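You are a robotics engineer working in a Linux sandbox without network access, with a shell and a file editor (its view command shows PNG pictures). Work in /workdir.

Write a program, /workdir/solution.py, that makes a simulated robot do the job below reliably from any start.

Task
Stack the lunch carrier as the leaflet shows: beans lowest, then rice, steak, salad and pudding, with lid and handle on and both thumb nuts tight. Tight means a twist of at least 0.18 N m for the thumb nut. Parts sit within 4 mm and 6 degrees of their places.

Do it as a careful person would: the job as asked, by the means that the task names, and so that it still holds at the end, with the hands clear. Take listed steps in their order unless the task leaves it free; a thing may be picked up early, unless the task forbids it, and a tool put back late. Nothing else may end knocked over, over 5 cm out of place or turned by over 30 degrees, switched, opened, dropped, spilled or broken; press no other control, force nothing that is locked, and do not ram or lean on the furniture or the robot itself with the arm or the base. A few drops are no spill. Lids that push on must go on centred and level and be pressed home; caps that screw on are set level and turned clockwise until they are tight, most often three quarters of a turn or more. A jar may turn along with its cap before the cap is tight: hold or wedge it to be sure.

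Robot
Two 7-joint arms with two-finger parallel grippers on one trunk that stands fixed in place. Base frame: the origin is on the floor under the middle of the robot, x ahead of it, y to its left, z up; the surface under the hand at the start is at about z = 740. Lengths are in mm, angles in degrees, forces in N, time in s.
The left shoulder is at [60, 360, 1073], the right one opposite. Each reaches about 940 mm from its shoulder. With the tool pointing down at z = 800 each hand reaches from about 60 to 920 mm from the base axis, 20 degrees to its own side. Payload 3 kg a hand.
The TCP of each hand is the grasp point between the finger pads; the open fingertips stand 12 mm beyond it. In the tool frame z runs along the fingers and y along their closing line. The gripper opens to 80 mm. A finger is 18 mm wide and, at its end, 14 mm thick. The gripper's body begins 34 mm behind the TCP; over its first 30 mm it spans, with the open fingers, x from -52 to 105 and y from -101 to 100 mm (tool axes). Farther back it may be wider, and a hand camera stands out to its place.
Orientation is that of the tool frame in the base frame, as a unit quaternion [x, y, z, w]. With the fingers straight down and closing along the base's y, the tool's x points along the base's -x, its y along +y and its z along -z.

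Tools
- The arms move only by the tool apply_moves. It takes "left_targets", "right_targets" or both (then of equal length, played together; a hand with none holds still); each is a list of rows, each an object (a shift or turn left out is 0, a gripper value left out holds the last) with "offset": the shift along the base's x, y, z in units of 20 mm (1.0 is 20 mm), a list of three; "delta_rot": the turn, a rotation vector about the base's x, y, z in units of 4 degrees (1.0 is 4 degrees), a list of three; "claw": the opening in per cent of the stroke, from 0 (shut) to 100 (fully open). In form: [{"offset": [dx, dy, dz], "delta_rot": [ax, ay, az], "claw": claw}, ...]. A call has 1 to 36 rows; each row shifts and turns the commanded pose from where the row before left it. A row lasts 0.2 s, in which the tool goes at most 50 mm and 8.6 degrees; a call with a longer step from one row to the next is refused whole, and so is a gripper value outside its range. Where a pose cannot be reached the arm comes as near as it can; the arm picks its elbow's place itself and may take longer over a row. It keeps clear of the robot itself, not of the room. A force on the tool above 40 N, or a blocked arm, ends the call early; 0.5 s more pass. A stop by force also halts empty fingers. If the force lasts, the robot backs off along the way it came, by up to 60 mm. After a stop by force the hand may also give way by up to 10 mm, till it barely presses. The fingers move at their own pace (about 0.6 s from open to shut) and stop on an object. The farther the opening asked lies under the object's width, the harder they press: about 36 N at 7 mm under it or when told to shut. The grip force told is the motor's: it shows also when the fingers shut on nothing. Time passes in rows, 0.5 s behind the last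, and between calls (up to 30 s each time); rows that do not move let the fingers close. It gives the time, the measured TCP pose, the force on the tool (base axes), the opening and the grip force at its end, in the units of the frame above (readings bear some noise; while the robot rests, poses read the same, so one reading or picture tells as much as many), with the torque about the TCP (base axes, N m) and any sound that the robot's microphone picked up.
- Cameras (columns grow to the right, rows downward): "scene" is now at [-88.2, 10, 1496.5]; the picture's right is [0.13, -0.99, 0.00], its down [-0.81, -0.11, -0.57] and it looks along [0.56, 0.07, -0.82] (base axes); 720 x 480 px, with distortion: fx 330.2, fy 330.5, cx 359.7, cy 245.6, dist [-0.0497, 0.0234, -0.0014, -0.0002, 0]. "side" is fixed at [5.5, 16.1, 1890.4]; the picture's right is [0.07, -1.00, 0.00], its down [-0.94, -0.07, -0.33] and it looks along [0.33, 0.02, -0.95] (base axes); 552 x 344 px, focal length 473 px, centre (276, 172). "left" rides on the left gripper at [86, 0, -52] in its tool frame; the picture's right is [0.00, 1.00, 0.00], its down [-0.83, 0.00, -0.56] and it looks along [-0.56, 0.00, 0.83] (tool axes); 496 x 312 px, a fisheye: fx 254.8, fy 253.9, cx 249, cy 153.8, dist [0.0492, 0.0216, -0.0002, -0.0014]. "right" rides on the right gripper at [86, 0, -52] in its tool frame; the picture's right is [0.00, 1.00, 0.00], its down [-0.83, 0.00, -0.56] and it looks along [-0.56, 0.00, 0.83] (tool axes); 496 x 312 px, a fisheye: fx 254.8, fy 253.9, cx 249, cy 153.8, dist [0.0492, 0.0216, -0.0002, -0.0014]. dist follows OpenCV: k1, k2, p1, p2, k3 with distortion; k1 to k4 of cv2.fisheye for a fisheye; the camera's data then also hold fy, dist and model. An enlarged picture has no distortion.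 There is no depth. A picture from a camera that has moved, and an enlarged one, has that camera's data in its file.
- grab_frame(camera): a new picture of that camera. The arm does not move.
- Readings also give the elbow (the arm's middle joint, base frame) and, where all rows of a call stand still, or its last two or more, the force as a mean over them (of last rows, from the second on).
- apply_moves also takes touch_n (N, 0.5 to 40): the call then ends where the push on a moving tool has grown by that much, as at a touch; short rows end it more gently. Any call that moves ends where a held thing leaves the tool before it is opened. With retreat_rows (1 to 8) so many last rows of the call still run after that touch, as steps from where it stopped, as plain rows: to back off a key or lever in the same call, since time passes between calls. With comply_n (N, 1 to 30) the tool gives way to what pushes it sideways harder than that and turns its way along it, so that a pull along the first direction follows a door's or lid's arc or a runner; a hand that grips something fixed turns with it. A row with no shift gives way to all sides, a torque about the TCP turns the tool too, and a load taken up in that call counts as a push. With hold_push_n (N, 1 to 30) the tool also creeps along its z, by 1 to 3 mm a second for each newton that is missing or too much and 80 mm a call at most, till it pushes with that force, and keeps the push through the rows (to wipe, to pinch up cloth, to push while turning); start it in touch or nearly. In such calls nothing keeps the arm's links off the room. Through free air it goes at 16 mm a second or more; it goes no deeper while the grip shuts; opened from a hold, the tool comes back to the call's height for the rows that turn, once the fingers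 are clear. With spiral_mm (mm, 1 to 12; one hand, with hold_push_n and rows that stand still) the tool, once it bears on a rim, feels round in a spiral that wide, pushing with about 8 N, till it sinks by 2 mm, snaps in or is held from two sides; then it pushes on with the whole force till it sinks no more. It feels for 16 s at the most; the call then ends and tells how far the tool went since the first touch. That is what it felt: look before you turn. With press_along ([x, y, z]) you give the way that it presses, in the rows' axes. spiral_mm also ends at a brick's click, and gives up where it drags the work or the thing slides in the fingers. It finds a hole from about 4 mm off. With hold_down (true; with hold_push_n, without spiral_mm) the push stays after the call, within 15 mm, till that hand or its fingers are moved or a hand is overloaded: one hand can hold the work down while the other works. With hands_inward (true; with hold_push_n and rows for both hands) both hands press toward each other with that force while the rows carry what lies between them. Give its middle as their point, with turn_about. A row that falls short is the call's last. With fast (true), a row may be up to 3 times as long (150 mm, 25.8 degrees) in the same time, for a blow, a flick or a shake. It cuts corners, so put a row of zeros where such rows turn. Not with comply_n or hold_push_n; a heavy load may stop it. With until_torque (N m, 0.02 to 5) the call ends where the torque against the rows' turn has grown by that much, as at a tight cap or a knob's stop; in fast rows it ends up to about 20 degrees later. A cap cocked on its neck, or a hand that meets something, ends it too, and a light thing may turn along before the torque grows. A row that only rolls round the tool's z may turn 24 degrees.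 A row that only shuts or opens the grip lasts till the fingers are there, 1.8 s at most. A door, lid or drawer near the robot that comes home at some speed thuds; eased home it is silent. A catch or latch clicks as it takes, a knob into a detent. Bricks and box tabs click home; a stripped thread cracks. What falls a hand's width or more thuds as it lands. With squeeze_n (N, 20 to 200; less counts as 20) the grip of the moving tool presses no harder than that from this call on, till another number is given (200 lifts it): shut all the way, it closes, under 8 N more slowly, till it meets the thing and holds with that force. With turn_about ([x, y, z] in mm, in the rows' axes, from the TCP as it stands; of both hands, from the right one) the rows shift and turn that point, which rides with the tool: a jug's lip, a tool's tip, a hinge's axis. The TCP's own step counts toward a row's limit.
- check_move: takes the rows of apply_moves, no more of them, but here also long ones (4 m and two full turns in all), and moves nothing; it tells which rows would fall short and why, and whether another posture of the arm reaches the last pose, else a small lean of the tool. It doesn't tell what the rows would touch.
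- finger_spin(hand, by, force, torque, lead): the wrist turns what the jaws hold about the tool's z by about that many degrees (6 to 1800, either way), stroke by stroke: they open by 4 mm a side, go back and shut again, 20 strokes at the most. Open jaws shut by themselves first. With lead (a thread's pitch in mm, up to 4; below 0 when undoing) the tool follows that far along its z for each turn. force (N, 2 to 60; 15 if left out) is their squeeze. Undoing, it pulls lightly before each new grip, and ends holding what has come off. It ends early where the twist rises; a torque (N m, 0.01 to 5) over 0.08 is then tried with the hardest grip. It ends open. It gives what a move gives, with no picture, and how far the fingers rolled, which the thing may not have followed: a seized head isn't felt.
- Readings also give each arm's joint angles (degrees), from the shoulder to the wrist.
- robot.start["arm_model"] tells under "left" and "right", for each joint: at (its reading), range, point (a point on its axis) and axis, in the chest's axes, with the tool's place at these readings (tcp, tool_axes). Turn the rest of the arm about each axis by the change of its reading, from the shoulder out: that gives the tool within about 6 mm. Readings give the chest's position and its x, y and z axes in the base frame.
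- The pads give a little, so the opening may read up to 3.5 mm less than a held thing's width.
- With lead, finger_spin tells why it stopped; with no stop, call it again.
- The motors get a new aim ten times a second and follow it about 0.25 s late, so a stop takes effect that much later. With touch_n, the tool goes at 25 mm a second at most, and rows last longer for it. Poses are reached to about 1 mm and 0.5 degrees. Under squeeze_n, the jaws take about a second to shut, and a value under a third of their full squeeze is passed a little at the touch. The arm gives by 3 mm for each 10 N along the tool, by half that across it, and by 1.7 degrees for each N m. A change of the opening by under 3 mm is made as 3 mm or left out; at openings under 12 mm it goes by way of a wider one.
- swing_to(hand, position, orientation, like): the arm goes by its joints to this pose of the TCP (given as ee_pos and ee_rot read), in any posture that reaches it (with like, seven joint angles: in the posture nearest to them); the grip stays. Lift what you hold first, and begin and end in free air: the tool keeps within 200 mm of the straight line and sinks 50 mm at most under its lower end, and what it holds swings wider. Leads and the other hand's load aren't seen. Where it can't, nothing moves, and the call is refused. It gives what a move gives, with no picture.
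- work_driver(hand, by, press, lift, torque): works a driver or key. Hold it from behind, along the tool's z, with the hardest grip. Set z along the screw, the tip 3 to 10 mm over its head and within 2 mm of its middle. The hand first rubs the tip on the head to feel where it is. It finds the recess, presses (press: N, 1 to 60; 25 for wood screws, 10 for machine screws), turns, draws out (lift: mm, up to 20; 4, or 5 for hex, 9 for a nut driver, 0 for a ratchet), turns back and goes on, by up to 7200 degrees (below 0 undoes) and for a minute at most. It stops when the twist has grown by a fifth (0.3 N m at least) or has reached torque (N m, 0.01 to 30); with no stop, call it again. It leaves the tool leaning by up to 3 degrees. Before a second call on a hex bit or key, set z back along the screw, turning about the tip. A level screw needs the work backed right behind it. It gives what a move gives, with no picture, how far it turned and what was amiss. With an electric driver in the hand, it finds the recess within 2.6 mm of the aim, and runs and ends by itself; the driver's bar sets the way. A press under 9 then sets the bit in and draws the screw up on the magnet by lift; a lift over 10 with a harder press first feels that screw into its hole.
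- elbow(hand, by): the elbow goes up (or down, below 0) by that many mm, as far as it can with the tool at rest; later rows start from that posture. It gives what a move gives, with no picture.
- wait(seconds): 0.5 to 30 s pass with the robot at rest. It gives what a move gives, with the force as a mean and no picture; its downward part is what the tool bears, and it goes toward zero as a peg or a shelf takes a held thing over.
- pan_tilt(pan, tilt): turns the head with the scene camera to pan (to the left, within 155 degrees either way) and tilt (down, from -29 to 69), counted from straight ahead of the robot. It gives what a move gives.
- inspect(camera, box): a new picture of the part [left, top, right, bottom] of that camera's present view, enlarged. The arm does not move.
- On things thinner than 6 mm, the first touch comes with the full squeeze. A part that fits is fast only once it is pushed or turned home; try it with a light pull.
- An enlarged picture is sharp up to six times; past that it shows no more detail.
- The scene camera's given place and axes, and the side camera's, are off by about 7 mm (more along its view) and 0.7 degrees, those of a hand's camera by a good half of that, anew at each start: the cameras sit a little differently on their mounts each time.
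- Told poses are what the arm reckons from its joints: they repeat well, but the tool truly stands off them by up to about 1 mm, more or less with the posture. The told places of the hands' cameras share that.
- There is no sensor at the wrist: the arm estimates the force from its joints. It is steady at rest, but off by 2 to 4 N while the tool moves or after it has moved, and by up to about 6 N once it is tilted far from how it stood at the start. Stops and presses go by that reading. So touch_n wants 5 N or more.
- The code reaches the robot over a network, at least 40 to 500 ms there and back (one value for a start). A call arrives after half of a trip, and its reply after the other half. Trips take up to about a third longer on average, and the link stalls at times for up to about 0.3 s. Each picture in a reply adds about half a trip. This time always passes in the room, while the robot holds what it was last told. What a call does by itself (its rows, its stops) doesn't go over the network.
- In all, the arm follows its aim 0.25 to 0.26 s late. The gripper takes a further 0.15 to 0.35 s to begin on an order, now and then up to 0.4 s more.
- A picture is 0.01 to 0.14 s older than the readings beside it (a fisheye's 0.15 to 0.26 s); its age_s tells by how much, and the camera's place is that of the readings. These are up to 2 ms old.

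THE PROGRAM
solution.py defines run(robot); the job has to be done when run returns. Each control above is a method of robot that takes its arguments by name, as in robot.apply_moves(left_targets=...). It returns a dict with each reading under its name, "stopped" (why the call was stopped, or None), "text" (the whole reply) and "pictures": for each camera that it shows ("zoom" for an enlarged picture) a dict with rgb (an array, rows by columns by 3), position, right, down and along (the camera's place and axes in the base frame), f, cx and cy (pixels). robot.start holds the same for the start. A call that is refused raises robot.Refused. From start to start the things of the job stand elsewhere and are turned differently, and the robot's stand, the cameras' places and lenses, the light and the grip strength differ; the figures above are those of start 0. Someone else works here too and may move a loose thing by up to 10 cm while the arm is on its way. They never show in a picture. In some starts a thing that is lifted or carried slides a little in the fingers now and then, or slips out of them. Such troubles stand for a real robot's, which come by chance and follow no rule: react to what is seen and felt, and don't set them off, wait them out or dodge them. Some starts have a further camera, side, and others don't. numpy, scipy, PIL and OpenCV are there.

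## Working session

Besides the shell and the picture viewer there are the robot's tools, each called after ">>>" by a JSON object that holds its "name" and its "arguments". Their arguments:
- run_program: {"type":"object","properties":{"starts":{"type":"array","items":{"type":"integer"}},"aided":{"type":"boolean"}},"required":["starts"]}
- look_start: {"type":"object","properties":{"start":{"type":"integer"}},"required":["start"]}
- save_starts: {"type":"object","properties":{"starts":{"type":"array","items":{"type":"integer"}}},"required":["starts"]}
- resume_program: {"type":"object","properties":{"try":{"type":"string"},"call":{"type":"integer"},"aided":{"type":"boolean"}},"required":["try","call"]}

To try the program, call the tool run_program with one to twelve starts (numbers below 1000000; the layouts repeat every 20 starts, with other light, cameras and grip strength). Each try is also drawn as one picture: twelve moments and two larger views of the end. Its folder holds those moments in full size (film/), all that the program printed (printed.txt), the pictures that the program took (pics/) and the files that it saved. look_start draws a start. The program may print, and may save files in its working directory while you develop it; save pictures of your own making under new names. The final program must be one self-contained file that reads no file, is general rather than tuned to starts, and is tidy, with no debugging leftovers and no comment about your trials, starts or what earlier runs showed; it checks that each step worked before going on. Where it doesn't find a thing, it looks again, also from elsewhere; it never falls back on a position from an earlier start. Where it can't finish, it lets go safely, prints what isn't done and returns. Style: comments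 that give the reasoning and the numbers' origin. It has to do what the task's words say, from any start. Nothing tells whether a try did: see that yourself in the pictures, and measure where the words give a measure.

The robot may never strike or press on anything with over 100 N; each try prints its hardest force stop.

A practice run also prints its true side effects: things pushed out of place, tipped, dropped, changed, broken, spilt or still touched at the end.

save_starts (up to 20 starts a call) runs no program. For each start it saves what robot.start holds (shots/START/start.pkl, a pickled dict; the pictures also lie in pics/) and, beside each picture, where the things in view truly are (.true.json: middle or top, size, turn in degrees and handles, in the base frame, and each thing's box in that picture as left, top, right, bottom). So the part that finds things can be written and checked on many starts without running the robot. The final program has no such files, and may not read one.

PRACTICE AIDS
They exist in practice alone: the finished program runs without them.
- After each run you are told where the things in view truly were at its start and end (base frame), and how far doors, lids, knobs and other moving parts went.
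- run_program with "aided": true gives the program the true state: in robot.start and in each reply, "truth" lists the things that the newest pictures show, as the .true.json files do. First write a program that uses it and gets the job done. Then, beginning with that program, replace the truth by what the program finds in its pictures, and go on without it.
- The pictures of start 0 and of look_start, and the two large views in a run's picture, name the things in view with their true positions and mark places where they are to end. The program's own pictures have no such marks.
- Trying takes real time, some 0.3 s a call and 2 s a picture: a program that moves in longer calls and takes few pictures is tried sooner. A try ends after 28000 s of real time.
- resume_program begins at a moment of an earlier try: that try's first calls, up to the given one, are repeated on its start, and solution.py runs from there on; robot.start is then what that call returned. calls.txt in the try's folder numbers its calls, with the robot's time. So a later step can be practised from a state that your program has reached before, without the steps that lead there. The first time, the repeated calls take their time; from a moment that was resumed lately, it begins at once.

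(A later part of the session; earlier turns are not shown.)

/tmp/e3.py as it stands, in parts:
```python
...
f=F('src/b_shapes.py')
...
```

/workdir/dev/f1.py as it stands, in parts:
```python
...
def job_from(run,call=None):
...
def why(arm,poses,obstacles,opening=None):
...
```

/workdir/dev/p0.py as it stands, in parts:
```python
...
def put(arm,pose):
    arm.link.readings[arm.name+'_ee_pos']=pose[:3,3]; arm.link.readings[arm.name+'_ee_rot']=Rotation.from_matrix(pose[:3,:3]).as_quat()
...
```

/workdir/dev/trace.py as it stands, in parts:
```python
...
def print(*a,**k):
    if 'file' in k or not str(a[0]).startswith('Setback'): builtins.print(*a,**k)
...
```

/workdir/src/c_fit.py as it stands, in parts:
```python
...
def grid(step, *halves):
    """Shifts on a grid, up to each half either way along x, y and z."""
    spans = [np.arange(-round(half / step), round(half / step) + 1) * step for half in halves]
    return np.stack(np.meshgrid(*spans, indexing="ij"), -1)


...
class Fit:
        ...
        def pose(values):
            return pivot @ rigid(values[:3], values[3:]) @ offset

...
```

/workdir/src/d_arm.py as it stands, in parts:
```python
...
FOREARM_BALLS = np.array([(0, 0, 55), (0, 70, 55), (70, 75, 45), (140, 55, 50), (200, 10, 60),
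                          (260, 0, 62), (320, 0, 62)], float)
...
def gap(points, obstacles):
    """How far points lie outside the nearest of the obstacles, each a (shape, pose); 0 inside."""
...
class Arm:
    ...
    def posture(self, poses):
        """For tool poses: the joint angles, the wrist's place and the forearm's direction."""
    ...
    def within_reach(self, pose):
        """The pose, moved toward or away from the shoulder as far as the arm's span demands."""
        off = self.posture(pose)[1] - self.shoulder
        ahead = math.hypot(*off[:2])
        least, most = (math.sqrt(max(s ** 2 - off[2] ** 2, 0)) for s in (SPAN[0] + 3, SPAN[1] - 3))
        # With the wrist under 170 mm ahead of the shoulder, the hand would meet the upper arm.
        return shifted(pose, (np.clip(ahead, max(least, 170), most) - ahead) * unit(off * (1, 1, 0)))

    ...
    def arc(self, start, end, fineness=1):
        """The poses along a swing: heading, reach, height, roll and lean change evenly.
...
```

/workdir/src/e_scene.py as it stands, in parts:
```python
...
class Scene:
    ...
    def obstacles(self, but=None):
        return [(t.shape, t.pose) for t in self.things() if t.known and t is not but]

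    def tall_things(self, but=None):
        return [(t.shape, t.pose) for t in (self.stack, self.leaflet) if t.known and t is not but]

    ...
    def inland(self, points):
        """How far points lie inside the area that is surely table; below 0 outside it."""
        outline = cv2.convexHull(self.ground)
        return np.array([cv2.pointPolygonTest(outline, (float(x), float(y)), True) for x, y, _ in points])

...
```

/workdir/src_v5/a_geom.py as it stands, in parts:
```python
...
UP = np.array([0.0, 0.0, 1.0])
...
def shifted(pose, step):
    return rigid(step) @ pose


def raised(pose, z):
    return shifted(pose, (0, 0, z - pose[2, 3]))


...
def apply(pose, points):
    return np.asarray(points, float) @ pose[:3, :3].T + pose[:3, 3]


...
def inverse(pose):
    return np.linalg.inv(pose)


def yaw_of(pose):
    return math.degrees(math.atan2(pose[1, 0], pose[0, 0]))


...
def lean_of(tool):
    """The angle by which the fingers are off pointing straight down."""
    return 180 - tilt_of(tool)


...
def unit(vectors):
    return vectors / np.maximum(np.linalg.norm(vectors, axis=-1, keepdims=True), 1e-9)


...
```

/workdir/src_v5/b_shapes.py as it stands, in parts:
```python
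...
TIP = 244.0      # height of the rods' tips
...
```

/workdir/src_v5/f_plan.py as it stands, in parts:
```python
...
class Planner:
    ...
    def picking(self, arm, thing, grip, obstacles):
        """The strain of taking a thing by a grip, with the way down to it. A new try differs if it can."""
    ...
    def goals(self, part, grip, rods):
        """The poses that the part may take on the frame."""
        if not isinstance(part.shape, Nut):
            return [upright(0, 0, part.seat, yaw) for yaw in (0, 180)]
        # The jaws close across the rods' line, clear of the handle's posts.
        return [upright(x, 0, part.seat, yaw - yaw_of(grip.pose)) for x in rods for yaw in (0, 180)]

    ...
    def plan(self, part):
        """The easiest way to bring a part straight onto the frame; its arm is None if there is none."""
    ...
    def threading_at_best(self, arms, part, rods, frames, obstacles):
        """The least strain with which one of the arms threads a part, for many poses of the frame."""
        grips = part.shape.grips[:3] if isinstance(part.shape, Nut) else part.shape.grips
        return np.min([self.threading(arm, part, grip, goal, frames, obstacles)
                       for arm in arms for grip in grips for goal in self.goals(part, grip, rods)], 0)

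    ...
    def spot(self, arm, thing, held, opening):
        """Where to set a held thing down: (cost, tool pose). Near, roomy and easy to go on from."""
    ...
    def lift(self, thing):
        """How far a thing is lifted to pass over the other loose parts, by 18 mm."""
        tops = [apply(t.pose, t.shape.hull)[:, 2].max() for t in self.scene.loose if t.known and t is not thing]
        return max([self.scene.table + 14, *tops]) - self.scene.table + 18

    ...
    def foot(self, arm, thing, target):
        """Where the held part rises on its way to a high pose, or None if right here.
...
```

```bash
cd /workdir && export OMP_NUM_THREADS=1; cat src/a_geom.py src/b_shapes.py
```

```text
import collections
import contextlib
import itertools
import math

import cv2
import numpy as np
from scipy import ndimage
from scipy.spatial.transform import Rotation

# --------------------------------------------------------------------------------------------
# Poses: 4 x 4 matrices, in mm and degrees
# --------------------------------------------------------------------------------------------

UP = np.array([0.0, 0.0, 1.0])


def rigid(position=(0, 0, 0), turn=(0, 0, 0)):
    """The pose at a position, turned by a rotation vector."""
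    pose = np.eye(4)
    pose[:3, :3] = cv2.Rodrigues(np.radians(np.asarray(turn, float)))[0]
    pose[:3, 3] = position
    return pose


def upright(x, y, z, yaw):
    return rigid((x, y, z), (0, 0, yaw))


def pointing_down(x, y, z, yaw):
    """A tool pose with the fingers straight down and the tool's x along the heading yaw."""
    return upright(x, y, z, yaw) @ rigid(turn=(180, 0, 0))


def shifted(pose, step):
    return rigid(step) @ pose


def raised(pose, z):
    return shifted(pose, (0, 0, z - pose[2, 3]))


def turned(pose, angle):
    """The pose turned about the vertical through its own origin."""
    return upright(*pose[:3, 3], angle) @ shifted(pose, -pose[:3, 3])


def turns_of(pose, angles):
    return [turned(pose, angle) for angle in angles]


def apply(pose, points):
    return np.asarray(points, float) @ pose[:3, :3].T + pose[:3, 3]


def placed(poses, points):
    """The points, carried by each of many poses: poses by points by 3."""
    return np.einsum("...ij,bj->...bi", poses[..., :3, :3], points) + poses[..., None, :3, 3]


def inverse(pose):
    return np.linalg.inv(pose)


def yaw_of(pose):
    return math.degrees(math.atan2(pose[1, 0], pose[0, 0]))


def tilt_of(pose):
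    """The angle between a pose's z and the upright."""
    return math.degrees(math.acos(np.clip(pose[2, 2], -1, 1)))


def lean_of(tool):
    """The angle by which the fingers are off pointing straight down."""
    return 180 - tilt_of(tool)


def wrap(angle, period=360.0):
    return (angle + period / 2) % period - period / 2


def unit(vectors):
    return vectors / np.maximum(np.linalg.norm(vectors, axis=-1, keepdims=True), 1e-9)


def dot(a, b):
    return np.sum(a * b, axis=-1)


def step_between(a, b):
    """Shift and rotation vector, in the base's axes, that lead from pose a to pose b."""
    turn = Rotation.from_matrix(b[:3, :3] @ a[:3, :3].T).as_rotvec(degrees=True)
    return b[:3, 3] - a[:3, 3], turn


def apart(a, b):
    """The distance between two poses on the table's plane."""
    return float(np.linalg.norm(a[:2, 3] - b[:2, 3]))




# --------------------------------------------------------------------------------------------
# The carrier's parts, as measured in enlarged pictures. Each has its origin in the middle of
# its underside, z up and its holes along x.
# --------------------------------------------------------------------------------------------

ROD = 70.0       # from the carrier's middle to each rod, and so to each hole
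TIP = 244.0      # height of the rods' tips

# sense: +1 if the tone rises toward the right of the edge's run, -1 if it falls, 0 if either.
Edge = collections.namedtuple("Edge", "name points sense")
Solid = collections.namedtuple("Solid", "low high is_round")
# The tool's pose in the part's frame, the part's width there, and the opening to come with.
Grip = collections.namedtuple("Grip", "pose width opening")
WIDE = (0, 10, -10, 20, -20, 30, -30)    # leans for grips that need not thread the part


def ring(x, z, radius, start=0, end=360, count=40):
    angles = np.radians(np.linspace(start, end, count, endpoint=False))
    return np.stack([x + radius * np.cos(angles), radius * np.sin(angles), z + 0 * angles], 1)


def arc(name, *args, **keywords):
    return Edge(name, ring(*args, **keywords), 0)


def line(name, start, end, count):
    return Edge(name, np.linspace(start, end, count), 0)


def bearing(eye, x=0.0):
    return math.degrees(math.atan2(eye[1], eye[0] - x))


def elevation(eye):
    return math.degrees(math.atan2(eye[2], math.hypot(*eye[:2])))


def flanks(name, x, radius, low, high, eye, count):
    """The two outlines of an upright cylinder, as the eye sees it."""
    half = math.degrees(math.acos(min(1.0, radius / max(math.hypot(eye[0] - x, eye[1]), 1e-6))))
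    feet = ring(x, low, radius, bearing(eye, x) - half, bearing(eye, x) + 3 * half, 2)
    return [line(name, foot, foot + (high - low) * UP, count) for foot in feet]


def ears(z, hole, sweep):
    """The two holes and, over sweep degrees, the outlines of the ears round them."""
    return [edge for x, out in ((ROD, 0), (-ROD, 180)) for edge in (
        arc("hole", x, z, hole, count=24),
        arc("ear", x, z, 11, out - sweep / 2, out + sweep / 2, count=36))]


def drum(x, radius, low, high):
    return Solid(np.array([x - radius, -radius, low]), np.array([x + radius, radius, high]), True)


def block(low, high):
    return Solid(np.array(low, float), np.array(high, float), False)


def pinch(seat, width, opening, leans=(0, 10, -10)):
    """Grips at the pose seat: the fingers come down its z and close along its y, either way round.

    They also lean about the closing line; 10 degrees move the wrist by 36 mm, for things at the
    ends of the arms' reach. A fingertip's corner then goes no deeper than the upright tip.
    """
    return [Grip(seat @ pointing_down(0, 0, 12 * math.cos(a) + 9 * abs(math.sin(a)) - 12, yaw)
                 @ rigid(turn=(0, lean, 0)), width, opening)
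            for yaw in (0, 180) for lean, a in zip(leans, np.radians(leans))]


def all_round(grips, angles):
    """The grips, turned about the part's z by each of the angles."""
    return [grip._replace(pose=upright(0, 0, 0, a) @ grip.pose) for a in angles for grip in grips]


def rings(*circles):
    return np.vstack([ring(x, z, radius, count=16 if radius > 12 else 8) for x, z, radius in circles])


def bosses(*heights):
    return [(x, z, 11) for x in (ROD, -ROD) for z in heights]


class Shape:
    solids = []             # lie just inside the part: what it hides from view
    bulk = []               # lie just outside it: what the arm keeps clear of
    hull = None             # points on its outside: what it rests on and bumps with
    grips = []              # the grips by which it is threaded onto the rods
    holds = []              # the grips by which it is moved on the table, however it lies
    core = 55.0             # nothing else can lie within this distance of its middle
    yaws = range(0, 180, 4)         # the turns in which it looks different
    rough_yaws, step = [0], 6.0     # the turns and the grid that do to notice it on the table
    holes = [(ROD, 0, 0), (-ROD, 0, 0)]    # where the rods enter it
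    behind_hand = True      # whether the camera's own hand can hide it
    rests = [(0, 0, 0)]     # the turns from upright in which it can lie on the bare table
    leanings = []           # further turns, for when it has fallen against something

    def edges(self, eye):
        """The outlines that it shows to an eye at this place in its own frame."""
        raise NotImplementedError

    def patches(self, eye):
        """(points, tint) for surfaces of a telling colour; TopView explains the tints."""
        return []

    def middle(self, pose):
        return apply(pose, (self.hull.min(0) + self.hull.max(0)) / 2)

    def lying(self, turn):
        """Its pose at a turn from upright, resting on the origin with its middle over it."""
        pose = rigid(turn=turn)
        return shifted(pose, (*-self.middle(pose)[:2], -apply(pose, self.hull)[:, 2].min()))


class Pan(Shape):
    solids = [drum(0, 52.6, 0, 39)]
    bulk = [drum(0, 56, 0, 42), block((-81, -11, 0), (81, 11, 34))]
    # A pan is wider than the jaws, so it is pinched by its wall, midway between the ears.
    # The fingertips then stay 3 mm above the food.
    grips = all_round(pinch(rigid((0, 54, 40)), 4.3, 20), (0, 180))
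    # Also elsewhere on the wall and, when it lies on its side, across foot and rim.
    holds = (all_round(pinch(rigid((0, 54, 40)), 4.3, 20, WIDE), (0, 25, 50, 130, 155, 180, 205, 230, 310, 335))
             + all_round(pinch(rigid((0, 46, 21), (-90, 0, 0)), 42, 70, [0]), range(0, 360, 15)))
    hull = rings((0, 0, 51), (0, 42, 55), *bosses(30, 34))
    holes = [(ROD, 0, 30), (-ROD, 0, 30)]
    rests, leanings = [(0, 0, 0), (87, 0, 0)], [(tilt, 0, 0) for tilt in (6, 20, 34, 48)]

    def __init__(self, food, wall):
        self.food, self.wall = food, wall

    def edges(self, eye):
        # The rim is a dark wire, 1.2 mm in radius: it shows one edge to either side.
        wire = ring(0, 41.1, 54.0, count=120)
        side = 1.2 * unit(np.cross(np.cross(UP, wire), eye - wire))
        edges = [Edge("rim", wire + side, 1), Edge("rim", wire - side, -1)] + ears(34, 4.0, 240)
        if elevation(eye) < 20:
            edges += [arc("foot", 0, 4, 53, count=120), *flanks("wall", 0, 53, 6, 28, eye, 20)]
        return edges

    def patches(self, eye):
        food = np.vstack([ring(0, 26, r, count=r // 2) for r in (10, 24)])
        wall = ring(0, 14, 53, bearing(eye) - 45, bearing(eye) + 45, 12)
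        return [(food, self.food)] * (elevation(eye) > 20) + [(wall, self.wall)] * (elevation(eye) < 73)


class Lid(Shape):
    solids = [drum(0, 14.5, 0, 21), drum(0, 55, 0, 8)] + [drum(x, 10.3, 0, 23) for x in (ROD, -ROD)]
    bulk = [drum(0, 56, 0, 12), block((-81, -16, 0), (81, 16, 24))]
    # By the knob, the fingertips 2.5 mm above the dome; both bosses are then in the camera's view.
    grips = pinch(rigid((0, 0, 26)), 30.8, 50)
    # By the knob any way round; upside down, by a boss.
    holds = (all_round(pinch(rigid((0, 0, 26)), 30.8, 50, WIDE), range(0, 180, 30))
             + all_round(pinch(rigid((ROD, 0, 6), (180, 0, 0)), 22, 44, WIDE), (0, 180)))
    hull = rings((0, 0, 50), (0, 9, 56), (0, 24, 15), *bosses(0, 24))
    rests, leanings = [(0, 0, 0), (180, 0, 0)], [(tilt, 0, 0) for tilt in (6, 20, 34, 48, 165)]

    def edges(self, eye):
        near = bearing(eye)
        if eye[2] < 0:
            return [arc("disc", 0, 8, 56, count=100)] + ears(0, 3.9, 360)
        return ([arc("disc", 0, 9, 56, count=100), arc("knob", 0, 22, 15.8, near + 100, near + 260)]
                + flanks("knob", 0, 15.8, 17, 22, eye, 6) + ears(24, 3.9, 360))

    def patches(self, eye):
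        return [(ring(0, 22, 8, count=12), (-0.06, -0.09, -0.85))] * (elevation(eye) > 0)


class Handle(Shape):
    solids = [block((-30, -5, 30), (30, 5, 41)), block((-64, -10.3, 0), (64, 10.3, 5))] + [
        block((x - 1.5, -7, 7), (x + 1.5, 7, 43)) for x in (29.5, -29.5)]
    bulk = [block((-81, -11, 0), (81, 11, 6)), block((-32, -9, 0), (32, 9, 44))]
    # Across its two posts: the camera then sees it broadside, with both holes.
    grips = pinch(upright(0, 0, 34, 90), 62, 80)
    # Also by the wood and, when it lies on its side, across the posts again.
    holds = (pinch(upright(0, 0, 34, 90), 62, 80, WIDE) + pinch(rigid((0, 0, 35.5)), 15, 36, WIDE)
             + all_round(pinch(rigid((0, 7, 34), (-90, 0, 0)) @ rigid(turn=(0, 0, 90)), 62, 80, WIDE), (0, 180)))
    hull = np.vstack([rings(*bosses(0, 6)), list(itertools.product((-31, 31), (-8, 8), (6, 43.5)))])
    core, rough_yaws, step = 11.0, range(0, 180, 10), 5.0
    rests = [(0, 0, 0), (95, 0, 0)]
    leanings = [(roll, pitch, 0) for roll, pitch in ((0, 8), (25, 0), (50, 0), (75, 0), (115, 0), (90, 10))]

    def edges(self, eye):
        # The wooden grip is a level cylinder, 7.7 mm in radius, with its axis 35.5 mm up.
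        toward = math.atan2(eye[2] - 35.5, eye[1])
        half = math.acos(7.7 / math.hypot(eye[2] - 35.5, eye[1]))
        wood = [(7.7 * math.cos(a), 35.5 + 7.7 * math.sin(a)) for a in (toward + half, toward - half)]
        edges = ([line("wood", (-25, y, z), (25, y, z), 30) for y, z in wood]
                 + [line("plate", (-60, y, 5.8), (60, y, 5.8), 50) for y in (11, -11)]
                 + ears(5.8 * (eye[2] > 0), 3.9, 200))
        # From above the shiny posts show several edges side by side, which would mislead a fit.
        if elevation(eye) < 25:
            side = np.sign(eye[1])
            edges += [line("plate", (-60, 11 * side, 0), (60, 11 * side, 0), 50)] + [
                line("post", (x, 8 * side, 8), (x, 8 * side, 42), 20) for x in (-31, -28, 28, 31)]
        return edges

    def patches(self, eye):
        return [(np.linspace((-20, 0, 35.5), (20, 0, 35.5), 12), (0.33, 0.26, -0.15))]


class Nut(Shape):
    """A knurled disc on a narrow hub, which has to be at the bottom."""
    solids = [drum(0, 12.5, 5, 12), drum(0, 7.5, 0.5, 5)]
    bulk = [drum(0, 14, 0, 14)]
    core, yaws, step = 11.0, [0], 2.5
    grips = all_round(pinch(rigid((0, 0, 15)), 25.5, 42), range(0, 180, 30))
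    # Also upside down and on its side. There the fingers keep toward its top, so that its hub
    # stands out past their tips when they turn it over. Where no hand gets round it so, they
    # take it by its faces, merely to bring it elsewhere.
    holds = (all_round(pinch(rigid((0, 0, 15)), 25.5, 42, WIDE)
                       + pinch(rigid((0, 0, -1), (180, 0, 0)), 25.5, 42, WIDE), range(0, 180, 15))
             + all_round(pinch(rigid((4, 0, 12), (0, 90, 0)), 25.5, 42, WIDE)
                         + pinch(rigid((4, 0, 7), (0, 90, 0)) @ rigid(turn=(0, 0, 90)), 13, 34, WIDE), (90, 270)))
    hull = rings((0, 0, 13), (0, 14, 13))
    holes = [(0, 0, 0)]
    rests, leanings = [(0, 0, 0), (90, 0, 0), (180, 0, 0)], [(tilt, 0, 0) for tilt in (20, 45, 135, 160)]

    def edges(self, eye):
        # The knurl has 24 teeth, 0.3 mm either way of this radius; odd counts sample them evenly.
        near = bearing(eye)
        edges = [arc("hole", 0, 14, 3.25, count=30), *flanks("knurl", 0, 13.75, 5, 12, eye, 12),
                 arc("knurl", 0, 13 if eye[2] > 0 else 4.25, 13.5, near + 120, near + 240, 61),
                 *(arc("knurl", 0, z, 13.5, near - 45, near + 45, 47) for z in (13, 4.25))]
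        if elevation(eye) < 15:
            edges += [arc("hub", 0, 0, 8.3, count=90), arc("hub", 0, 3.3, 8.3, near - 60, near + 60, 30),
                      arc("hole", 0, 0, 4.0, near - 90, near + 90, 20)]
        return edges

    def patches(self, eye):
        return [(ring(0, 14 * (eye[2] > 0), 9, count=12) if abs(elevation(eye)) > 25
                 else ring(0, 9, 13, bearing(eye) - 40, bearing(eye) + 40, 12), (0.24, 1.22, -0.42))]


class Plate(Shape):
    """The foot of the frame."""
    solids = [drum(0, 59, 0, 6)]
    bulk = [drum(0, 60, 0, 7), block((-81, -11, 0), (81, 11, 7))]

    def edges(self, eye):
        return [arc("plate", 0, 7, 60, start, start + 156, 60) for start in (12, 192)]

    def patches(self, eye):
        return [(ring(0, 7, 35, count=12), (-0.08, 0.03, 0.15))]


class Tips(Shape):
    """The threaded ends of the rods, down to the height low."""

    def __init__(self, places=(ROD, -ROD), low=TIP - 23):
        self.places, self.low = places, low

    def edges(self, eye):
        return [edge for x in self.places for edge in
                [arc("tip", x, TIP, 2, count=24)] + flanks("rod", x, 3, self.low, TIP - 3, eye, 20)]


class Stack(Shape):
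    """The frame with what is on it so far; of that, only the top part is looked for."""
    # The empty frame is light enough to lift by one rod, with the jaws bearing its moment.
    holds = all_round(pinch(upright(ROD, 0, TIP - 8, 90), 6, 24), (0, 180))
    hull = rings((0, 0, 60), *bosses(0))
    rough_yaws = range(0, 180, 10)

    def __init__(self, layers=((Plate(), np.zeros(3)),)):
        """layers: (shape, place) of the foot and of each part on it."""
        self.layers = list(layers)
        # The lid hides the pans, as each pan hides those under it; handle and nuts hide little.
        cover = max(k for k, (shape, _) in enumerate(layers) if shape.core == Shape.core)
        self.shown = self.layers[cover:]
        self.solids = [Solid(s.low + place, s.high + place, s.is_round)
                       for shape, place in self.shown for s in shape.solids]
        self.bulk = [Solid(s.low + place * (1, 1, 0), s.high + place, s.is_round)
                     for shape, place in self.layers[:1] + self.shown for s in shape.bulk]
        self.height = max(s.high[2] for s in self.bulk if s.high[0] > ROD > s.low[0] + ROD)
        self.bulk += [drum(x, 3, 0, TIP) for x in (ROD, -ROD)]
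        self.rods = Tips(low=self.height + 3)

    def edges(self, eye):
        # The nuts are left out, since their height changes as they are turned.
        return self.rods.edges(eye) + [e._replace(points=e.points + place) for shape, place in self.shown
                                       if not isinstance(shape, Nut) for e in shape.edges(eye - place)]

    def patches(self, eye):
        shape, place = self.shown[0]
        return [(points + place, tint) for points, tint in shape.patches(eye - place)]


class Leaflet(Shape):
    """A white board, 420 by 300 mm, that faces the robot and leans back by 28 degrees."""
    bulk = [block((x, -210, 0), (193, 210, z)) for x, z in ((0, 70), (35, 135), (70, 200), (105, 265))]
    core, yaws, rough_yaws, step = 0.0, range(-30, 31), range(-28, 29, 4), 8.0

    def edges(self, eye):
        return [line("foot", (0, -205, 2), (0, 205, 2), 80)] + [
            line("side", (5, y, 10), (106, y, 200), 40) for y in (210, -210)]

    def patches(self, eye):
        return [(np.linspace((15, -190, 28), (15, 190, 28), 15), (-0.02, -0.09, 0.63))]


class Fingers(Shape):
    """In the tool's frame: each finger's end, and the seams between its dark pad and its body."""
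    behind_hand = False

    def __init__(self, opening):
        self.half = opening / 2

    def edges(self, eye):
        lines = [((9.3, 4, 9.9), (9.3, 12.5, 9.9), 0), ((9.3, 9, 9), (9.3, 9, -4), -1),
                 ((8, 7.2, -5.9), (-8, 7.2, -5.9), -1)]
        return [Edge("finger", (np.linspace(start, end, 14) + (0, self.half, 0)) * (1, side, 1), side * sense)
                for side in (1, -1) for start, end, sense in lines]


def hand_solids(opening):
    """In the tool's frame: the fingers and the gripper's body, which block the camera's view."""
    half = opening / 2
    return [block((-11, half, -40), (11, half + 26, 13)), block((-11, -half - 26, -40), (11, -half, 13)),
            block((-25, -100, -90), (22, 100, -35))]
```

```bash
cd /workdir && export OMP_NUM_THREADS=1; timeout 300 python3 dev/f1.py; ls runs/028_start35; ls runs | tail -20; timeout 200 python3 dev/p0.py 15
```

```text
[('frame', [374.0, -257.0], 104), ('bean ', [618.0, 338.0], 128), ('rice ', [670.0, -238.0], 88), ('steak', [416.0, 108.0], 144), ('salad', [421.0, 320.0], 164), ('puddi', [646.0, 110.0], 76), ('lid', [575.0, -400.0], 0), ('handl', [444.0, -17.0], 0), ('first', [330.0, -395.0], 0), ('secon', [536.0, -521.0], 0), ('leafl', [758.0, 316.0], -2)] 947.7935009843768
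prospect [0.38420082]
left [0.0, 0.5, 0.5, inf, inf, inf, inf, inf, inf, 0.1, 0.7, 0.5]
left [inf, inf, inf, inf, inf, inf, inf, inf, inf, inf, inf, inf]
left holds [0.0, 0.0, 0.0, 0.0, 0.0]
{'span': [439], 'slack': [42], 'j': [3], 'room': [48], 'fore': [150], 'across': [740], 'wall': [263], 'side': [0]}
right [inf, inf, inf, inf, inf, inf, inf, inf, inf, inf, inf, inf]
right [inf, inf, inf, inf, inf, inf, inf, inf, inf, inf, inf, inf]
right holds [inf, inf, inf, inf, inf]
{'span': [758], 'slack': [15], 'j': [6], 'room': [48], 'fore': [150], 'across': [438], 'wall': [263], 'side': [0]}
calls.txt
film
film.png
pics
printed.txt
rec001.pkl
rec002.pkl
solution.py
state39.pkl
trace.txt
027_start25
027_start26
027_start27
027_start28
027_start29
027_start30
027_start31
027_start32
028_start33
028_start34
028_start35
028_start36
028_start37
028_start38
028_start39
028_start40
028_start41
028_start42
028_start43
028_start44
15 [move first r lean20 [ 327. -396.]->[ 375. -100.] 170->-95 tilt 0 c1.0 8s] 13s bea l1.8/185/0.4 ric r0.9/185/0.0 ste l0.1/185/0.0 sal l0.3/185/0.0 pud l0.1/185/0.0 lid r0.9/185/0.0 han l0.1/145/0.0 fir l0.3/145/0.0 sec r0.8/145/0.1 35.8
```

```bash
cd /workdir && export OMP_NUM_THREADS=1; cat > dev/f2.py <<'E'
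from f1 import *
j=job_from('028_start35'); s=j.scene; P=j.planner
part=s.loose[0]; arm=s.arms[0]
print(arm.shoulder, s.table)
for g in (part.shape.grips[0],part.shape.grips[1],part.shape.grips[2],part.shape.grips[9],part.shape.grips[10],part.shape.grips[11]):
  for goal in P.goals(part,g,[]):
    way=np.array([s.stack.pose@raised(goal, z) @ g.pose for z in np.linspace(part.seat, TIP + 20, 4)])
    print(why(arm,way,s.tall_things()))
others=s.obstacles(part)
spots = (grid(25, 600, 700, 0).reshape(-1, 3) + (600, 0, s.table + 5))
a=s.inland(spots)>0; b=gap(spots, others) > 61
print(a.sum(),(a&b).sum())
sp=spots[a&b]; print(sp[:,:2].astype(int).tolist())
print(P.threading_at_best([s.arms[1]], part, s.free_rods, s.stack.pose[None], s.tall_things()))
for g in [g for g in part.shape.holds if P.picking(arm,part,g,others)<0.2][:6]:
    print(P.spot(arm,part,inverse(g.pose),g.opening))
E
timeout 300 python3 dev/f2.py; cat runs/028_start35/printed.txt | head -20
```

```text
[  60.   360.  1073.1] 738.7771789983163
{'span': [599, 594, 601, 620], 'slack': [53, 62, 69, 74], 'j': [1, 1, 1, 1], 'room': [30, 30, 41, 110], 'fore': [13, 62, 138, 220], 'across': [173, 173, 173, 173], 'wall': [501, 501, 501, 501], 'side': [0, 0, 0, 0]}
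{'span': [624, 619, 626, 644], 'slack': [11, 11, 11, 11], 'j': [6, 6, 6, 6], 'room': [30, 30, 41, 110], 'fore': [-26, 45, 128, 213], 'across': [280, 280, 280, 280], 'wall': [396, 396, 396, 396], 'side': [0, 0, 0, 0]}
{'span': [634, 631, 639, 659], 'slack': [49, 57, 63, 66], 'j': [1, 1, 1, 1], 'room': [15, 24, 37, 106], 'fore': [16, 73, 151, 233], 'across': [172, 172, 172, 172], 'wall': [499, 499, 499, 499], 'side': [3, 3, 3, 3]}
{'span': [594, 586, 591, 608], 'slack': [11, 11, 11, 11], 'j': [6, 6, 6, 6], 'room': [15, 24, 37, 106], 'fore': [-10, 36, 116, 200], 'across': [282, 282, 282, 282], 'wall': [398, 398, 398, 398], 'side': [6, 6, 6, 6]}
{'span': [568, 560, 565, 582], 'slack': [56, 65, 70, 75], 'j': [1, 5, 3, 3], 'room': [15, 24, 37, 98], 'fore': [27, 59, 129, 208], 'across': [175, 175, 175, 175], 'wall': [503, 503, 503, 503], 'side': [3, 3, 3, 3]}
{'span': [658, 655, 663, 681], 'slack': [12, 12, 12, 12], 'j': [6, 6, 6, 6], 'room': [15, 24, 37, 98], 'fore': [-14, 59, 142, 227], 'across': [280, 280, 280, 280], 'wall': [394, 394, 394, 394], 'side': [5, 5, 5, 5]}
{'span': [624, 619, 626, 644], 'slack': [49, 58, 65, 69], 'j': [1, 1, 1, 1], 'room': [30, 30, 41, 110], 'fore': [-26, 45, 128, 213], 'across': [280, 280, 280, 280], 'wall': [396, 396, 396, 396], 'side': [0, 0, 0, 0]}
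{'span': [599, 594, 601, 620], 'slack': [20, 20, 20, 20], 'j': [6, 6, 6, 6], 'room': [30, 30, 41, 110], 'fore': [13, 62, 138, 220], 'across': [173, 173, 173, 173], 'wall': [501, 501, 501, 501], 'side': [0, 0, 0, 0]}
{'span': [658, 655, 663, 681], 'slack': [44, 52, 58, 58], 'j': [1, 1, 1, 3], 'room': [15, 24, 37, 106], 'fore': [-14, 59, 142, 227], 'across': [280, 280, 280, 280], 'wall': [394, 394, 394, 394], 'side': [5, 5, 5, 5]}
{'span': [568, 560, 565, 582], 'slack': [20, 20, 20, 20], 'j': [6, 6, 6, 6], 'room': [15, 24, 37, 106], 'fore': [27, 59, 129, 208], 'across': [175, 175, 175, 175], 'wall': [503, 503, 503, 503], 'side': [3, 3, 3, 3]}
{'span': [594, 586, 591, 608], 'slack': [52, 62, 70, 75], 'j': [1, 1, 1, 1], 'room': [15, 24, 37, 98], 'fore': [-10, 36, 116, 200], 'across': [282, 282, 282, 282], 'wall': [398, 398, 398, 398], 'side': [6, 6, 6, 6]}
{'span': [634, 631, 639, 659], 'slack': [21, 21, 21, 21], 'j': [6, 6, 6, 6], 'room': [15, 24, 37, 98], 'fore': [16, 73, 151, 233], 'across': [172, 172, 172, 172], 'wall': [499, 499, 499, 499], 'side': [3, 3, 3, 3]}
336 73
[[375, -100], [400, -425], [400, -125], [400, -100], [425, -425], [425, -400], [425, -125], [425, -100], [450, -150], [450, -125], [450, -100], [475, -475], [475, -325], [475, -175], [475, -150], [475, -125], [475, -100], [500, -300], [500, -275], [500, -250], [500, -225], [500, -200], [500, -175], [500, -150], [500, -125], [500, -100], [500, 200], [500, 225], [525, -275], [525, -250], [525, -225], [525, -200], [525, -175], [525, -150], [525, -125], [525, -100], [525, 150], [525, 175], [525, 200], [525, 225], [550, -275], [550, -250], [550, -225], [550, -200], [550, -175], [550, -150], [550, -125], [550, -100], [550, 200], [550, 225], [550, 250], [575, -150], [575, -125], [575, -100], [575, -75], [575, 225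], [575, 250], [575, 275], [575, 300], [575, 325], [600, -125], [600, -100], [600, -75], [600, -50], [600, -25], [600, 225], [600, 250], [600, 275], [600, 300], [600, 325], [625, -100], [625, -75], [625, -50]]
[inf]
(np.float64(inf), array([[ 6.46791000e-02,  9.97906115e-01,  1.22208253e-16,
         5.46113070e+02],
       [ 9.97906115e-01, -6.46791000e-02, -7.92090528e-18,
         3.28492671e+02],
       [ 0.00000000e+00,  1.22464680e-16, -1.00000000e+00,
         7.78777179e+02],
       [ 0.00000000e+00,  0.00000000e+00,  0.00000000e+00,
         1.00000000e+00]]))
(np.float64(inf), array([[ 6.46791000e-02,  9.97906115e-01,  1.22208253e-16,
         5.46113070e+02],
       [ 9.97906115e-01, -6.46791000e-02, -7.92090528e-18,
         3.28492671e+02],
       [ 0.00000000e+00,  1.22464680e-16, -1.00000000e+00,
         7.78777179e+02],
       [ 0.00000000e+00,  0.00000000e+00,  0.00000000e+00,
         1.00000000e+00]]))
(np.float64(inf), array([[ 6.46791000e-02,  9.97906115e-01,  1.22208253e-16,
         5.46113070e+02],
       [ 9.97906115e-01, -6.46791000e-02, -7.92090528e-18,
         3.28492671e+02],
       [ 0.00000000e+00,  1.22464680e-16, -1.00000000e+00,
         7.78777179e+02],
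       [ 0.00000000e+00,  0.00000000e+00,  0.00000000e+00,
         1.00000000e+00]]))
(np.float64(inf), array([[ 6.46791000e-02,  9.97906115e-01,  1.22208253e-16,
         6.53886930e+02],
       [ 9.97906115e-01, -6.46791000e-02, -7.92090528e-18,
         3.21507329e+02],
       [ 0.00000000e+00,  1.22464680e-16, -1.00000000e+00,
         7.78777179e+02],
       [ 0.00000000e+00,  0.00000000e+00,  0.00000000e+00,
         1.00000000e+00]]))
(np.float64(inf), array([[ 6.46791000e-02,  9.97906115e-01,  1.22208253e-16,
         6.53886930e+02],
       [ 9.97906115e-01, -6.46791000e-02, -7.92090528e-18,
         3.21507329e+02],
       [ 0.00000000e+00,  1.22464680e-16, -1.00000000e+00,
         7.78777179e+02],
       [ 0.00000000e+00,  0.00000000e+00,  0.00000000e+00,
         1.00000000e+00]]))
(np.float64(inf), array([[ 6.46791000e-02,  9.97906115e-01,  1.22208253e-16,
         6.53886930e+02],
       [ 9.97906115e-01, -6.46791000e-02, -7.92090528e-18,
         3.21507329e+02],
       [ 0.00000000e+00,  1.22464680e-16, -1.00000000e+00,
         7.78777179e+02],
       [ 0.00000000e+00,  0.00000000e+00,  0.00000000e+00,
         1.00000000e+00]]))
Not done: the bean pan is not on; the rice pan is not on; the steak pan is not on; the salad pan is not on; the pudding pan is not on; the lid is not on; the handle is not on; the first thumb nut is not on; the second thumb nut is not on; the thumb nuts are not tight
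```

```bash
cd /workdir && export OMP_NUM_THREADS=1; sed -n 350,366p runs/028_start38/calls.txt | cut -c1-420; cat runs/028_start38/printed.txt | tail -12; ls runs/028_start38; grep -l "hold.*frame" runs/*/trace.txt
```

```text
350 589.2 s apply_moves
351 589.4 s inspect
352 591.2 s apply_moves
353 591.5 s inspect
354 594.7 s apply_moves
355 596.6 s apply_moves
356 598.2 s apply_moves
357 598.5 s inspect
358 601.5 s swing_to
359 603.8 s apply_moves
360 606.6 s wait
361 606.9 s grab_frame
362 608.4 s apply_moves
363 610.1 s swing_to
364 611.7 s swing_to
365 615.0 s swing_to
366 616.3 s pan_tilt
Done.
calls.txt
film
film.png
pics
printed.txt
rec001.pkl
rec002.pkl
rec003.pkl
rec004.pkl
rec005.pkl
rec006.pkl
rec007.pkl
rec008.pkl
rec009.pkl
rec010.pkl
rec011.pkl
rec012.pkl
rec013.pkl
rec014.pkl
rec015.pkl
rec016.pkl
rec017.pkl
rec018.pkl
rec019.pkl
rec020.pkl
rec021.pkl
rec022.pkl
rec023.pkl
rec024.pkl
rec025.pkl
rec026.pkl
rec027.pkl
rec028.pkl
rec029.pkl
rec030.pkl
rec031.pkl
rec032.pkl
rec033.pkl
rec034.pkl
rec035.pkl
rec036.pkl
rec037.pkl
rec038.pkl
rec039.pkl
rec040.pkl
rec041.pkl
rec042.pkl
rec043.pkl
rec044.pkl
rec045.pkl
rec046.pkl
rec047.pkl
rec048.pkl
rec049.pkl
rec050.pkl
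rec051.pkl
rec052.pkl
rec053.pkl
rec054.pkl
rec055.pkl
rec056.pkl
rec057.pkl
rec058.pkl
rec059.pkl
rec060.pkl
rec061.pkl
rec062.pkl
rec063.pkl
rec064.pkl
rec065.pkl
rec066.pkl
rec067.pkl
rec068.pkl
rec069.pkl
rec070.pkl
rec071.pkl
rec072.pkl
rec073.pkl
rec074.pkl
rec075.pkl
rec076.pkl
rec077.pkl
rec078.pkl
rec079.pkl
rec080.pkl
rec081.pkl
rec082.pkl
rec083.pkl
rec084.pkl
rec085.pkl
rec086.pkl
rec087.pkl
rec088.pkl
rec089.pkl
rec090.pkl
rec091.pkl
rec092.pkl
rec093.pkl
rec094.pkl
rec095.pkl
rec096.pkl
rec097.pkl
rec098.pkl
rec099.pkl
rec100.pkl
rec101.pkl
rec102.pkl
rec103.pkl
rec104.pkl
rec105.pkl
rec106.pkl
rec107.pkl
rec108.pkl
rec109.pkl
rec110.pkl
rec111.pkl
rec112.pkl
rec113.pkl
rec114.pkl
rec115.pkl
rec116.pkl
rec117.pkl
rec118.pkl
rec119.pkl
rec120.pkl
rec121.pkl
rec122.pkl
rec123.pkl
rec124.pkl
rec125.pkl
rec126.pkl
rec127.pkl
rec128.pkl
rec129.pkl
rec130.pkl
rec131.pkl
rec132.pkl
rec133.pkl
rec134.pkl
rec135.pkl
rec136.pkl
rec137.pkl
rec138.pkl
rec139.pkl
rec140.pkl
rec141.pkl
rec142.pkl
rec143.pkl
rec144.pkl
rec145.pkl
rec146.pkl
rec147.pkl
rec148.pkl
rec149.pkl
rec150.pkl
rec151.pkl
rec152.pkl
rec153.pkl
rec154.pkl
rec155.pkl
rec156.pkl
rec157.pkl
rec158.pkl
rec159.pkl
rec160.pkl
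rec161.pkl
rec162.pkl
rec163.pkl
rec164.pkl
rec165.pkl
rec166.pkl
rec167.pkl
rec168.pkl
rec169.pkl
solution.py
state111.pkl
state148.pkl
state185.pkl
state220.pkl
state303.pkl
state338.pkl
state38.pkl
state419.pkl
state489.pkl
state545.pkl
state581.pkl
state651.pkl
state707.pkl
state75.pkl
trace.txt
runs/022_start14/trace.txt
runs/028_start34/trace.txt
```

```bash
cd /workdir && export OMP_NUM_THREADS=1; cat dev/trace.py | head -80; grep -n "^35[0-9]\|^36[0-3]\| 35[4-9] \|\[35[4-9]" runs/028_start38/trace.txt | cut -c1-420 | head -30
```

```text
# ---- development only ----
import pickle, time, traceback
T0=time.time(); LIMIT=[5400]; TRUTH={}; NPIC=[0]; CALLS=[0]; NOW=[0]; LOGF=[]
def log(*a):
    if not LOGF: LOGF.append(open('trace.txt','w'))
    print(*a,file=LOGF[0],flush=True)
_call=Link.call
def _c(self,control,**a):
    if time.time()-T0>LIMIT[0]: raise RuntimeError('real time limit')
    r=_call(self,control,**a); CALLS[0]+=1; NOW[0]=r.get('t',NOW[0])
    if r.get('truth'):
        TRUTH['now']=r['truth']
    x=[l for l in r['text'].split('\n') if l.startswith('heard') or 'short' in l or 'leant' in l or 'reach' in l]
    if x or (r.get('stopped') and 'touch_n' not in a and 'until_torque' not in a): log('   !',CALLS[0],f't{NOW[0]:.1f}',control,(r.get('stopped') or '')[:70],[l[:150] for l in x])
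    return r
Link.call=_c
_fit=Fit.__init__
def _f(self,shape,views,guess,sigma,reaches,screens=(),pivot=None):
    _fit(self,shape,views,guess,sigma,reaches,screens,pivot); self.args=(shape,views,guess,sigma,reaches,screens)
Fit.__init__=_f
def R(v,n=1): return np.round(np.asarray(v,float),n).tolist()
def pack(v): return dict(rgb=cv2.imencode('.png',v.rgb.astype(np.uint8))[1],told=v.told,pose=v.pose,tool=v.tool,opening=v.opening,f=v.f,centre=v.centre)
def keyof(name): return {'frame':'carrier frame','lid':'carrier lid','handle':'carrying handle'}.get(name,'thumb nut' if 'nut' in name else name)
def err(name,pose):
    T=[t for t in TRUTH.get('now',[]) if t['name']==keyof(name)]
    if not T or pose is None: return ''
    t=min(T,key=lambda t:np.linalg.norm(np.array(t['centre'])-pose[:3,3]))
    c=apply(pose,(0,0,t['size'][2]/2))
    return f"err {R(c-t['centre'])} {round(wrap(yaw_of(pose)-t['yaw'],180),1) if 'nut' not in name else ''} tilt {tilt_of(pose):.1f}/{t['tilt']}"
def shape_rec(sh):
    if isinstance(sh,Stack): return ('Stack',[(shape_rec(a),b) for a,b in sh.layers])
    return (type(sh).__name__,{a:b for a,b in vars(sh).items() if a in('places','low','food','wall')})
def trace(what,arm,**k):
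    head=f"{CALLS[0]} t{NOW[0]:.0f}/{time.time()-T0:.0f} {what} {arm.name[0] if arm else ''}"; rec=dict(what=what,call=CALLS[0])
    if 'fit' in k:
        f=k.pop('fit'); t=k.pop('thing'); sh,views,*rest=f.args
        rec.update(name=t.name,shape=shape_rec(sh),views=[pack(v) for v in views],guess=rest[0],pose=f.pose,truth=TRUTH.get('now'),share=f.share())
        head+=f" {t.name} share {f.share():.2f} hole {f.share('hole','tip'):.2f} ear {f.share('ear'):.2f} {err(t.name,f.pose) if what!='rod' else ''}"
    if what=='calibrated':
        rec.update(views=[pack(p.view) for p in k.pop('probes')[:3]],x=k['x'],truth=TRUTH.get('now'))
    if what=='examined':
        t=k.pop('part'); b=k.pop('best'); V=k.pop('views'); rec.update(name=t.name,shape=shape_rec(t.shape),views=[pack(v) for v in V],truth=TRUTH.get('now'),place=k['place'])
        head+=f" {t.name} views {len(V)}"
        if b: rec['pose']=b.pose; head+=f" share {b.share():.2f} ear {b.share('ear'):.2f} e {b.evidence():.0f} {err(t.name,b.pose)}"
    if what=='held': rec['before']=k.pop('before')
    if what=='rods': head+=' '+err('frame',k.pop('pose'))
    if what=='plan':
        p=k.pop('plan'); head+=f" {k.pop('part').name} strain {p.strain:.2f}"+(f" lean {lean_of(p.grip.pose):.0f}" if p.arm else '')
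    if what=='hold':
        t=k.pop('part'); g=k.pop('grip'); head+=f" {t.name}"+(f" lean {lean_of(t.pose@g.pose):.0f} width {g.width}" if g else '')
    if what.startswith('setback'):
        j=k.pop('job')
        if k.pop('slip') and TRUTH:
            a=j.scene.working; p=a.load[0]
            j.scene.link.call('wait',seconds=2); j.scene.link.call('grab_frame',camera='scene')
            head+=f" at {R(p.pose[:3,3],0)} stack {R(j.scene.stack.pose[:2,3],0)} LANDED "+str([(t['centre'],t['tilt'],t['yaw']) for t in TRUTH['now'] if t['name']==keyof(p.name)])
    if what=='checkpoint':
        j=k.pop('job'); pickle.dump(state_of(j),open(f'state{CALLS[0]}.pkl','wb'))
    if what=='surveyed':
        head+=' unknown '+str([t.name for t in k.pop('scene').things() if not t.known])
    if what in('stroke','twist','lowered','touch'): head+=f" F {arm.read('force')} T {arm.read('wrist_torque')[2]} w {arm.read('grip_width')} g {arm.read('grip_force')} z {arm.pose[2,3]:.1f} yaw {yaw_of(arm.pose):.0f}"
    if what in('along','nut') and TRUTH:
        f=[t for t in TRUTH['now'] if t['name']=='carrier frame']; h=[t for t in TRUTH['now'] if t['name']=='carrying handle']
        if f and h: head+=f" | frame {f[0]['yaw']} tilt {f[0]['tilt']} handle {h[0]['tilt']} nuts {[(wrap(t['yaw']-f[0]['yaw']),t['foot_top_z'][0]) for t in TRUTH['now'] if t['name']=='thumb nut' and t['centre'][2]>900]}"
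    log(head,' '.join(f'{a} {b if isinstance(b,str) else R(b,2)}' for a,b in k.items()))
    if 'views' in rec:
        NPIC[0]+=1; pickle.dump(rec,open(f'rec{NPIC[0]:03d}.pkl','wb'))
STATE=None
def state_of(job):
    j=job.scene; names={id(p.shape):p.name for p in ALLPARTS}
    return dict(call=CALLS[0],table=j.table,bias=j.bias,free=j.free_rods,working=j.working.name if j.working else None,ground=j.ground,
        unknown=[t.name for t in j.things() if not t.known],poses={t.name:t.pose for t in j.things()},layers=[(names[id(a)],b) for a,b in j.stack.shape.layers[1:]],
        nuts=[(n.name,n.plan.arm.name,tuple(n.plan.grip),n.plan.goal,n.pose,n.turns) for n in job.nuts],cleared=job.cleared,
        mounts=[a.mount for a in j.arms],readings={k:v for k,v in j.link.readings.items() if k not in('pictures','text','truth')},
        fisheye={a.name:{k:(v if k!='rgb' else v.shape) for k,v in a.fisheye.items()} for a in j.arms})
ALLPARTS=[]
_parts=parts
def parts():
138:351 t589/1345 located r first thumb nut share 0.88 hole 1.00 ear 0.00 err [-1.6, -0.8, -0.5]  tilt 0.1/0 
139:353 t591/1350 located r first thumb nut share 0.92 hole 1.00 ear 0.00 err [-1.7, -0.8, -0.6]  tilt 0.3/0 
140:357 t598/1358 held r first thumb nut share 0.99 hole 1.00 ear 0.00 err [-0.9, -0.7, -1.5]  tilt 0.5/0 slid [-0.72, -0.12, -0.22, -0.15, -0.47, -0.0]
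141:   ! 358 t601.5 swing_to  ['the right forearm leant on something, up to 4 N']
142:   ! 359 t603.8 apply_moves stopped in row 6 (right hand): the held thing left the tool; the comma ['the right forearm leant on something, up to 9 N', 'heard: thud']
144:359 t604/1365 setback the first thumb nut slipped out of the fingers  at [588.0, -141.0, 1004.0] stack [447.0, -30.0] LANDED [([589.0, -140.0, 747.0], 0, -150.0), ([416.0, -313.0, 747.0], 0, -158.0)] 
```

```bash
cd /workdir && export OMP_NUM_THREADS=1; cat > dev/f3.py <<'E'
from f1 import *
j=job_from('028_start38',358); s=j.scene; P=j.planner
part=s.loose[0]; p=P.plan(part); a=p.arm
print(part.name,p.arm.name,p.strain,lean_of(p.grip.pose),part.pose[:3,3],s.stack.pose[:3,3],yaw_of(s.stack.pose))
put(a,a.within_reach(shifted(part.pose@p.grip.pose,P.lift(part)*UP))); a.held=inverse(p.grip.pose)
tg=s.stack.pose@raised(p.goal,TIP+22)@p.grip.pose; f=P.foot(a,part,tg)
print(f[:3,3],yaw_of(f),tg[:3,3])
low=a.arc(a.pose,f,10); up=np.array([a.within_reach(raised(f, z)) for z in np.linspace(f[2, 3], tg[2, 3], 8)])
for w in (low,up): print(why(a,w,s.obstacles(part)))
way=np.vstack([low[-3:],up])
joints, wrist, forearm = a.posture(way)
inward = -a.side * unit(np.cross(UP, (wrist - a.shoulder)))
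c=wrist[:, None]- FOREARM_BALLS[:, :1] * forearm[:, None]+ FOREARM_BALLS[:, 1:2] * inward[:, None]
print((gap(c,s.obstacles(part))-FOREARM_BALLS[:,2]).round())
for i in (2,4): 
  print('wrist',wrist[i].round(),'forearm',forearm[i].round(2),'inward',inward[i].round(2))
  B=np.array([forearm[i],inward[i],np.cross(forearm[i],inward[i])])
  for nm,q in [('rod+',(70,0,244)),('rod-',(-70,0,244)),('h+',(30,0,263)),('h-',(-30,0,263))]:
    print(nm,(B@(apply(s.stack.pose,q)-wrist[i])).round())
E
timeout 300 python3 dev/f3.py; ls runs/028_start38/film; ls runs/028_start38/pics | sed -n 1,5p
```

```text
first thumb nut right 0.30614442068868875 0.0 [ 513.76840589 -314.1130681   738.60869169] [446.83758125 -31.3149447  739.14858311] 45.50347921417609
[ 588.39819787 -141.59913372  785.60869169] -134.49652078582392 [ 495.89819787   18.61556598 1020.14858311]
{'span': [377, 388, 399, 411, 422, 433, 445, 456, 468, 479, 490], 'slack': [30, 32, 34, 36, 38, 41, 43, 45, 48, 50, 53], 'j': [3, 3, 3, 3, 3, 3, 3, 3, 3, 3, 3], 'room': [74, 74, 75, 78, 83, 73, 61, 50, 39, 29, 20], 'fore': [103, 93, 82, 72, 63, 54, 44, 31, 20, 9, 0], 'across': [722, 713, 704, 695, 685, 676, 666, 656, 645, 635, 625], 'wall': [307, 297, 287, 278, 270, 262, 255, 248, 242, 237, 232], 'side': [0, 0, 0, 0, 0, 0, 0, 0, 0, 0, 0]}
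{'span': [490, 486, 484, 484, 487, 492, 499, 508], 'slack': [53, 52, 51, 51, 52, 53, 54, 57], 'j': [3, 3, 3, 3, 3, 3, 3, 3], 'room': [20, 20, 20, 21, 28, 52, 74, 91], 'fore': [0, 19, 36, 60, 88, 118, 149, 181], 'across': [625, 625, 625, 625, 625, 625, 625, 625], 'wall': [232, 232, 232, 232, 232, 232, 232, 232], 'side': [0, 0, 0, 0, 0, 0, 0, 0]}
[[ 81.  20.  59. 115. 179. 232. 284.]
 [ 68.   9.  47. 105. 170. 223. 276.]
 [ 55.   0.  35.  95. 160. 214. 267.]
 [ 55.   0.  35.  95. 160. 214. 267.]
 [ 73.  19.  59. 121. 185. 240. 294.]
 [ 94.  36.  86. 148. 210. 265. 319.]
 [110.  60. 114. 175. 234. 289. 343.]
 [131.  88. 142. 201. 259. 313. 365.]
 [155. 118. 171. 227. 282. 335. 386.]
 [181. 149. 200. 252. 305. 355. 405.]
 [209. 181. 228. 277. 326. 375. 423.]]
wrist [ 507. -175.  993.] forearm [ 0.42  0.17 -0.89] inward [-0.38  0.92  0.  ]
rod+ [ 37. 183.  53.]
rod- [-21. 129. -62.]
h+ [  4. 168.  28.]
h- [-21. 144. -21.]
wrist [ 507. -175. 1026.] forearm [ 0.47  0.19 -0.86] inward [-0.38  0.92  0.  ]
rod+ [ 69. 183.  33.]
rod- [  4. 129. -78.]
h+ [ 34. 168.  11.]
h- [  6. 144. -37.]
00_0s.png
01_61s.png
02_107s.png
03_159s.png
04_249s.png
05_351s.png
06_524s.png
07_713s.png
08_883s.png
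09_1035s.png
10_1274s.png
11_1484s.png
000_left.json
000_left.png
000_right.json
000_right.png
000_scene.json
```

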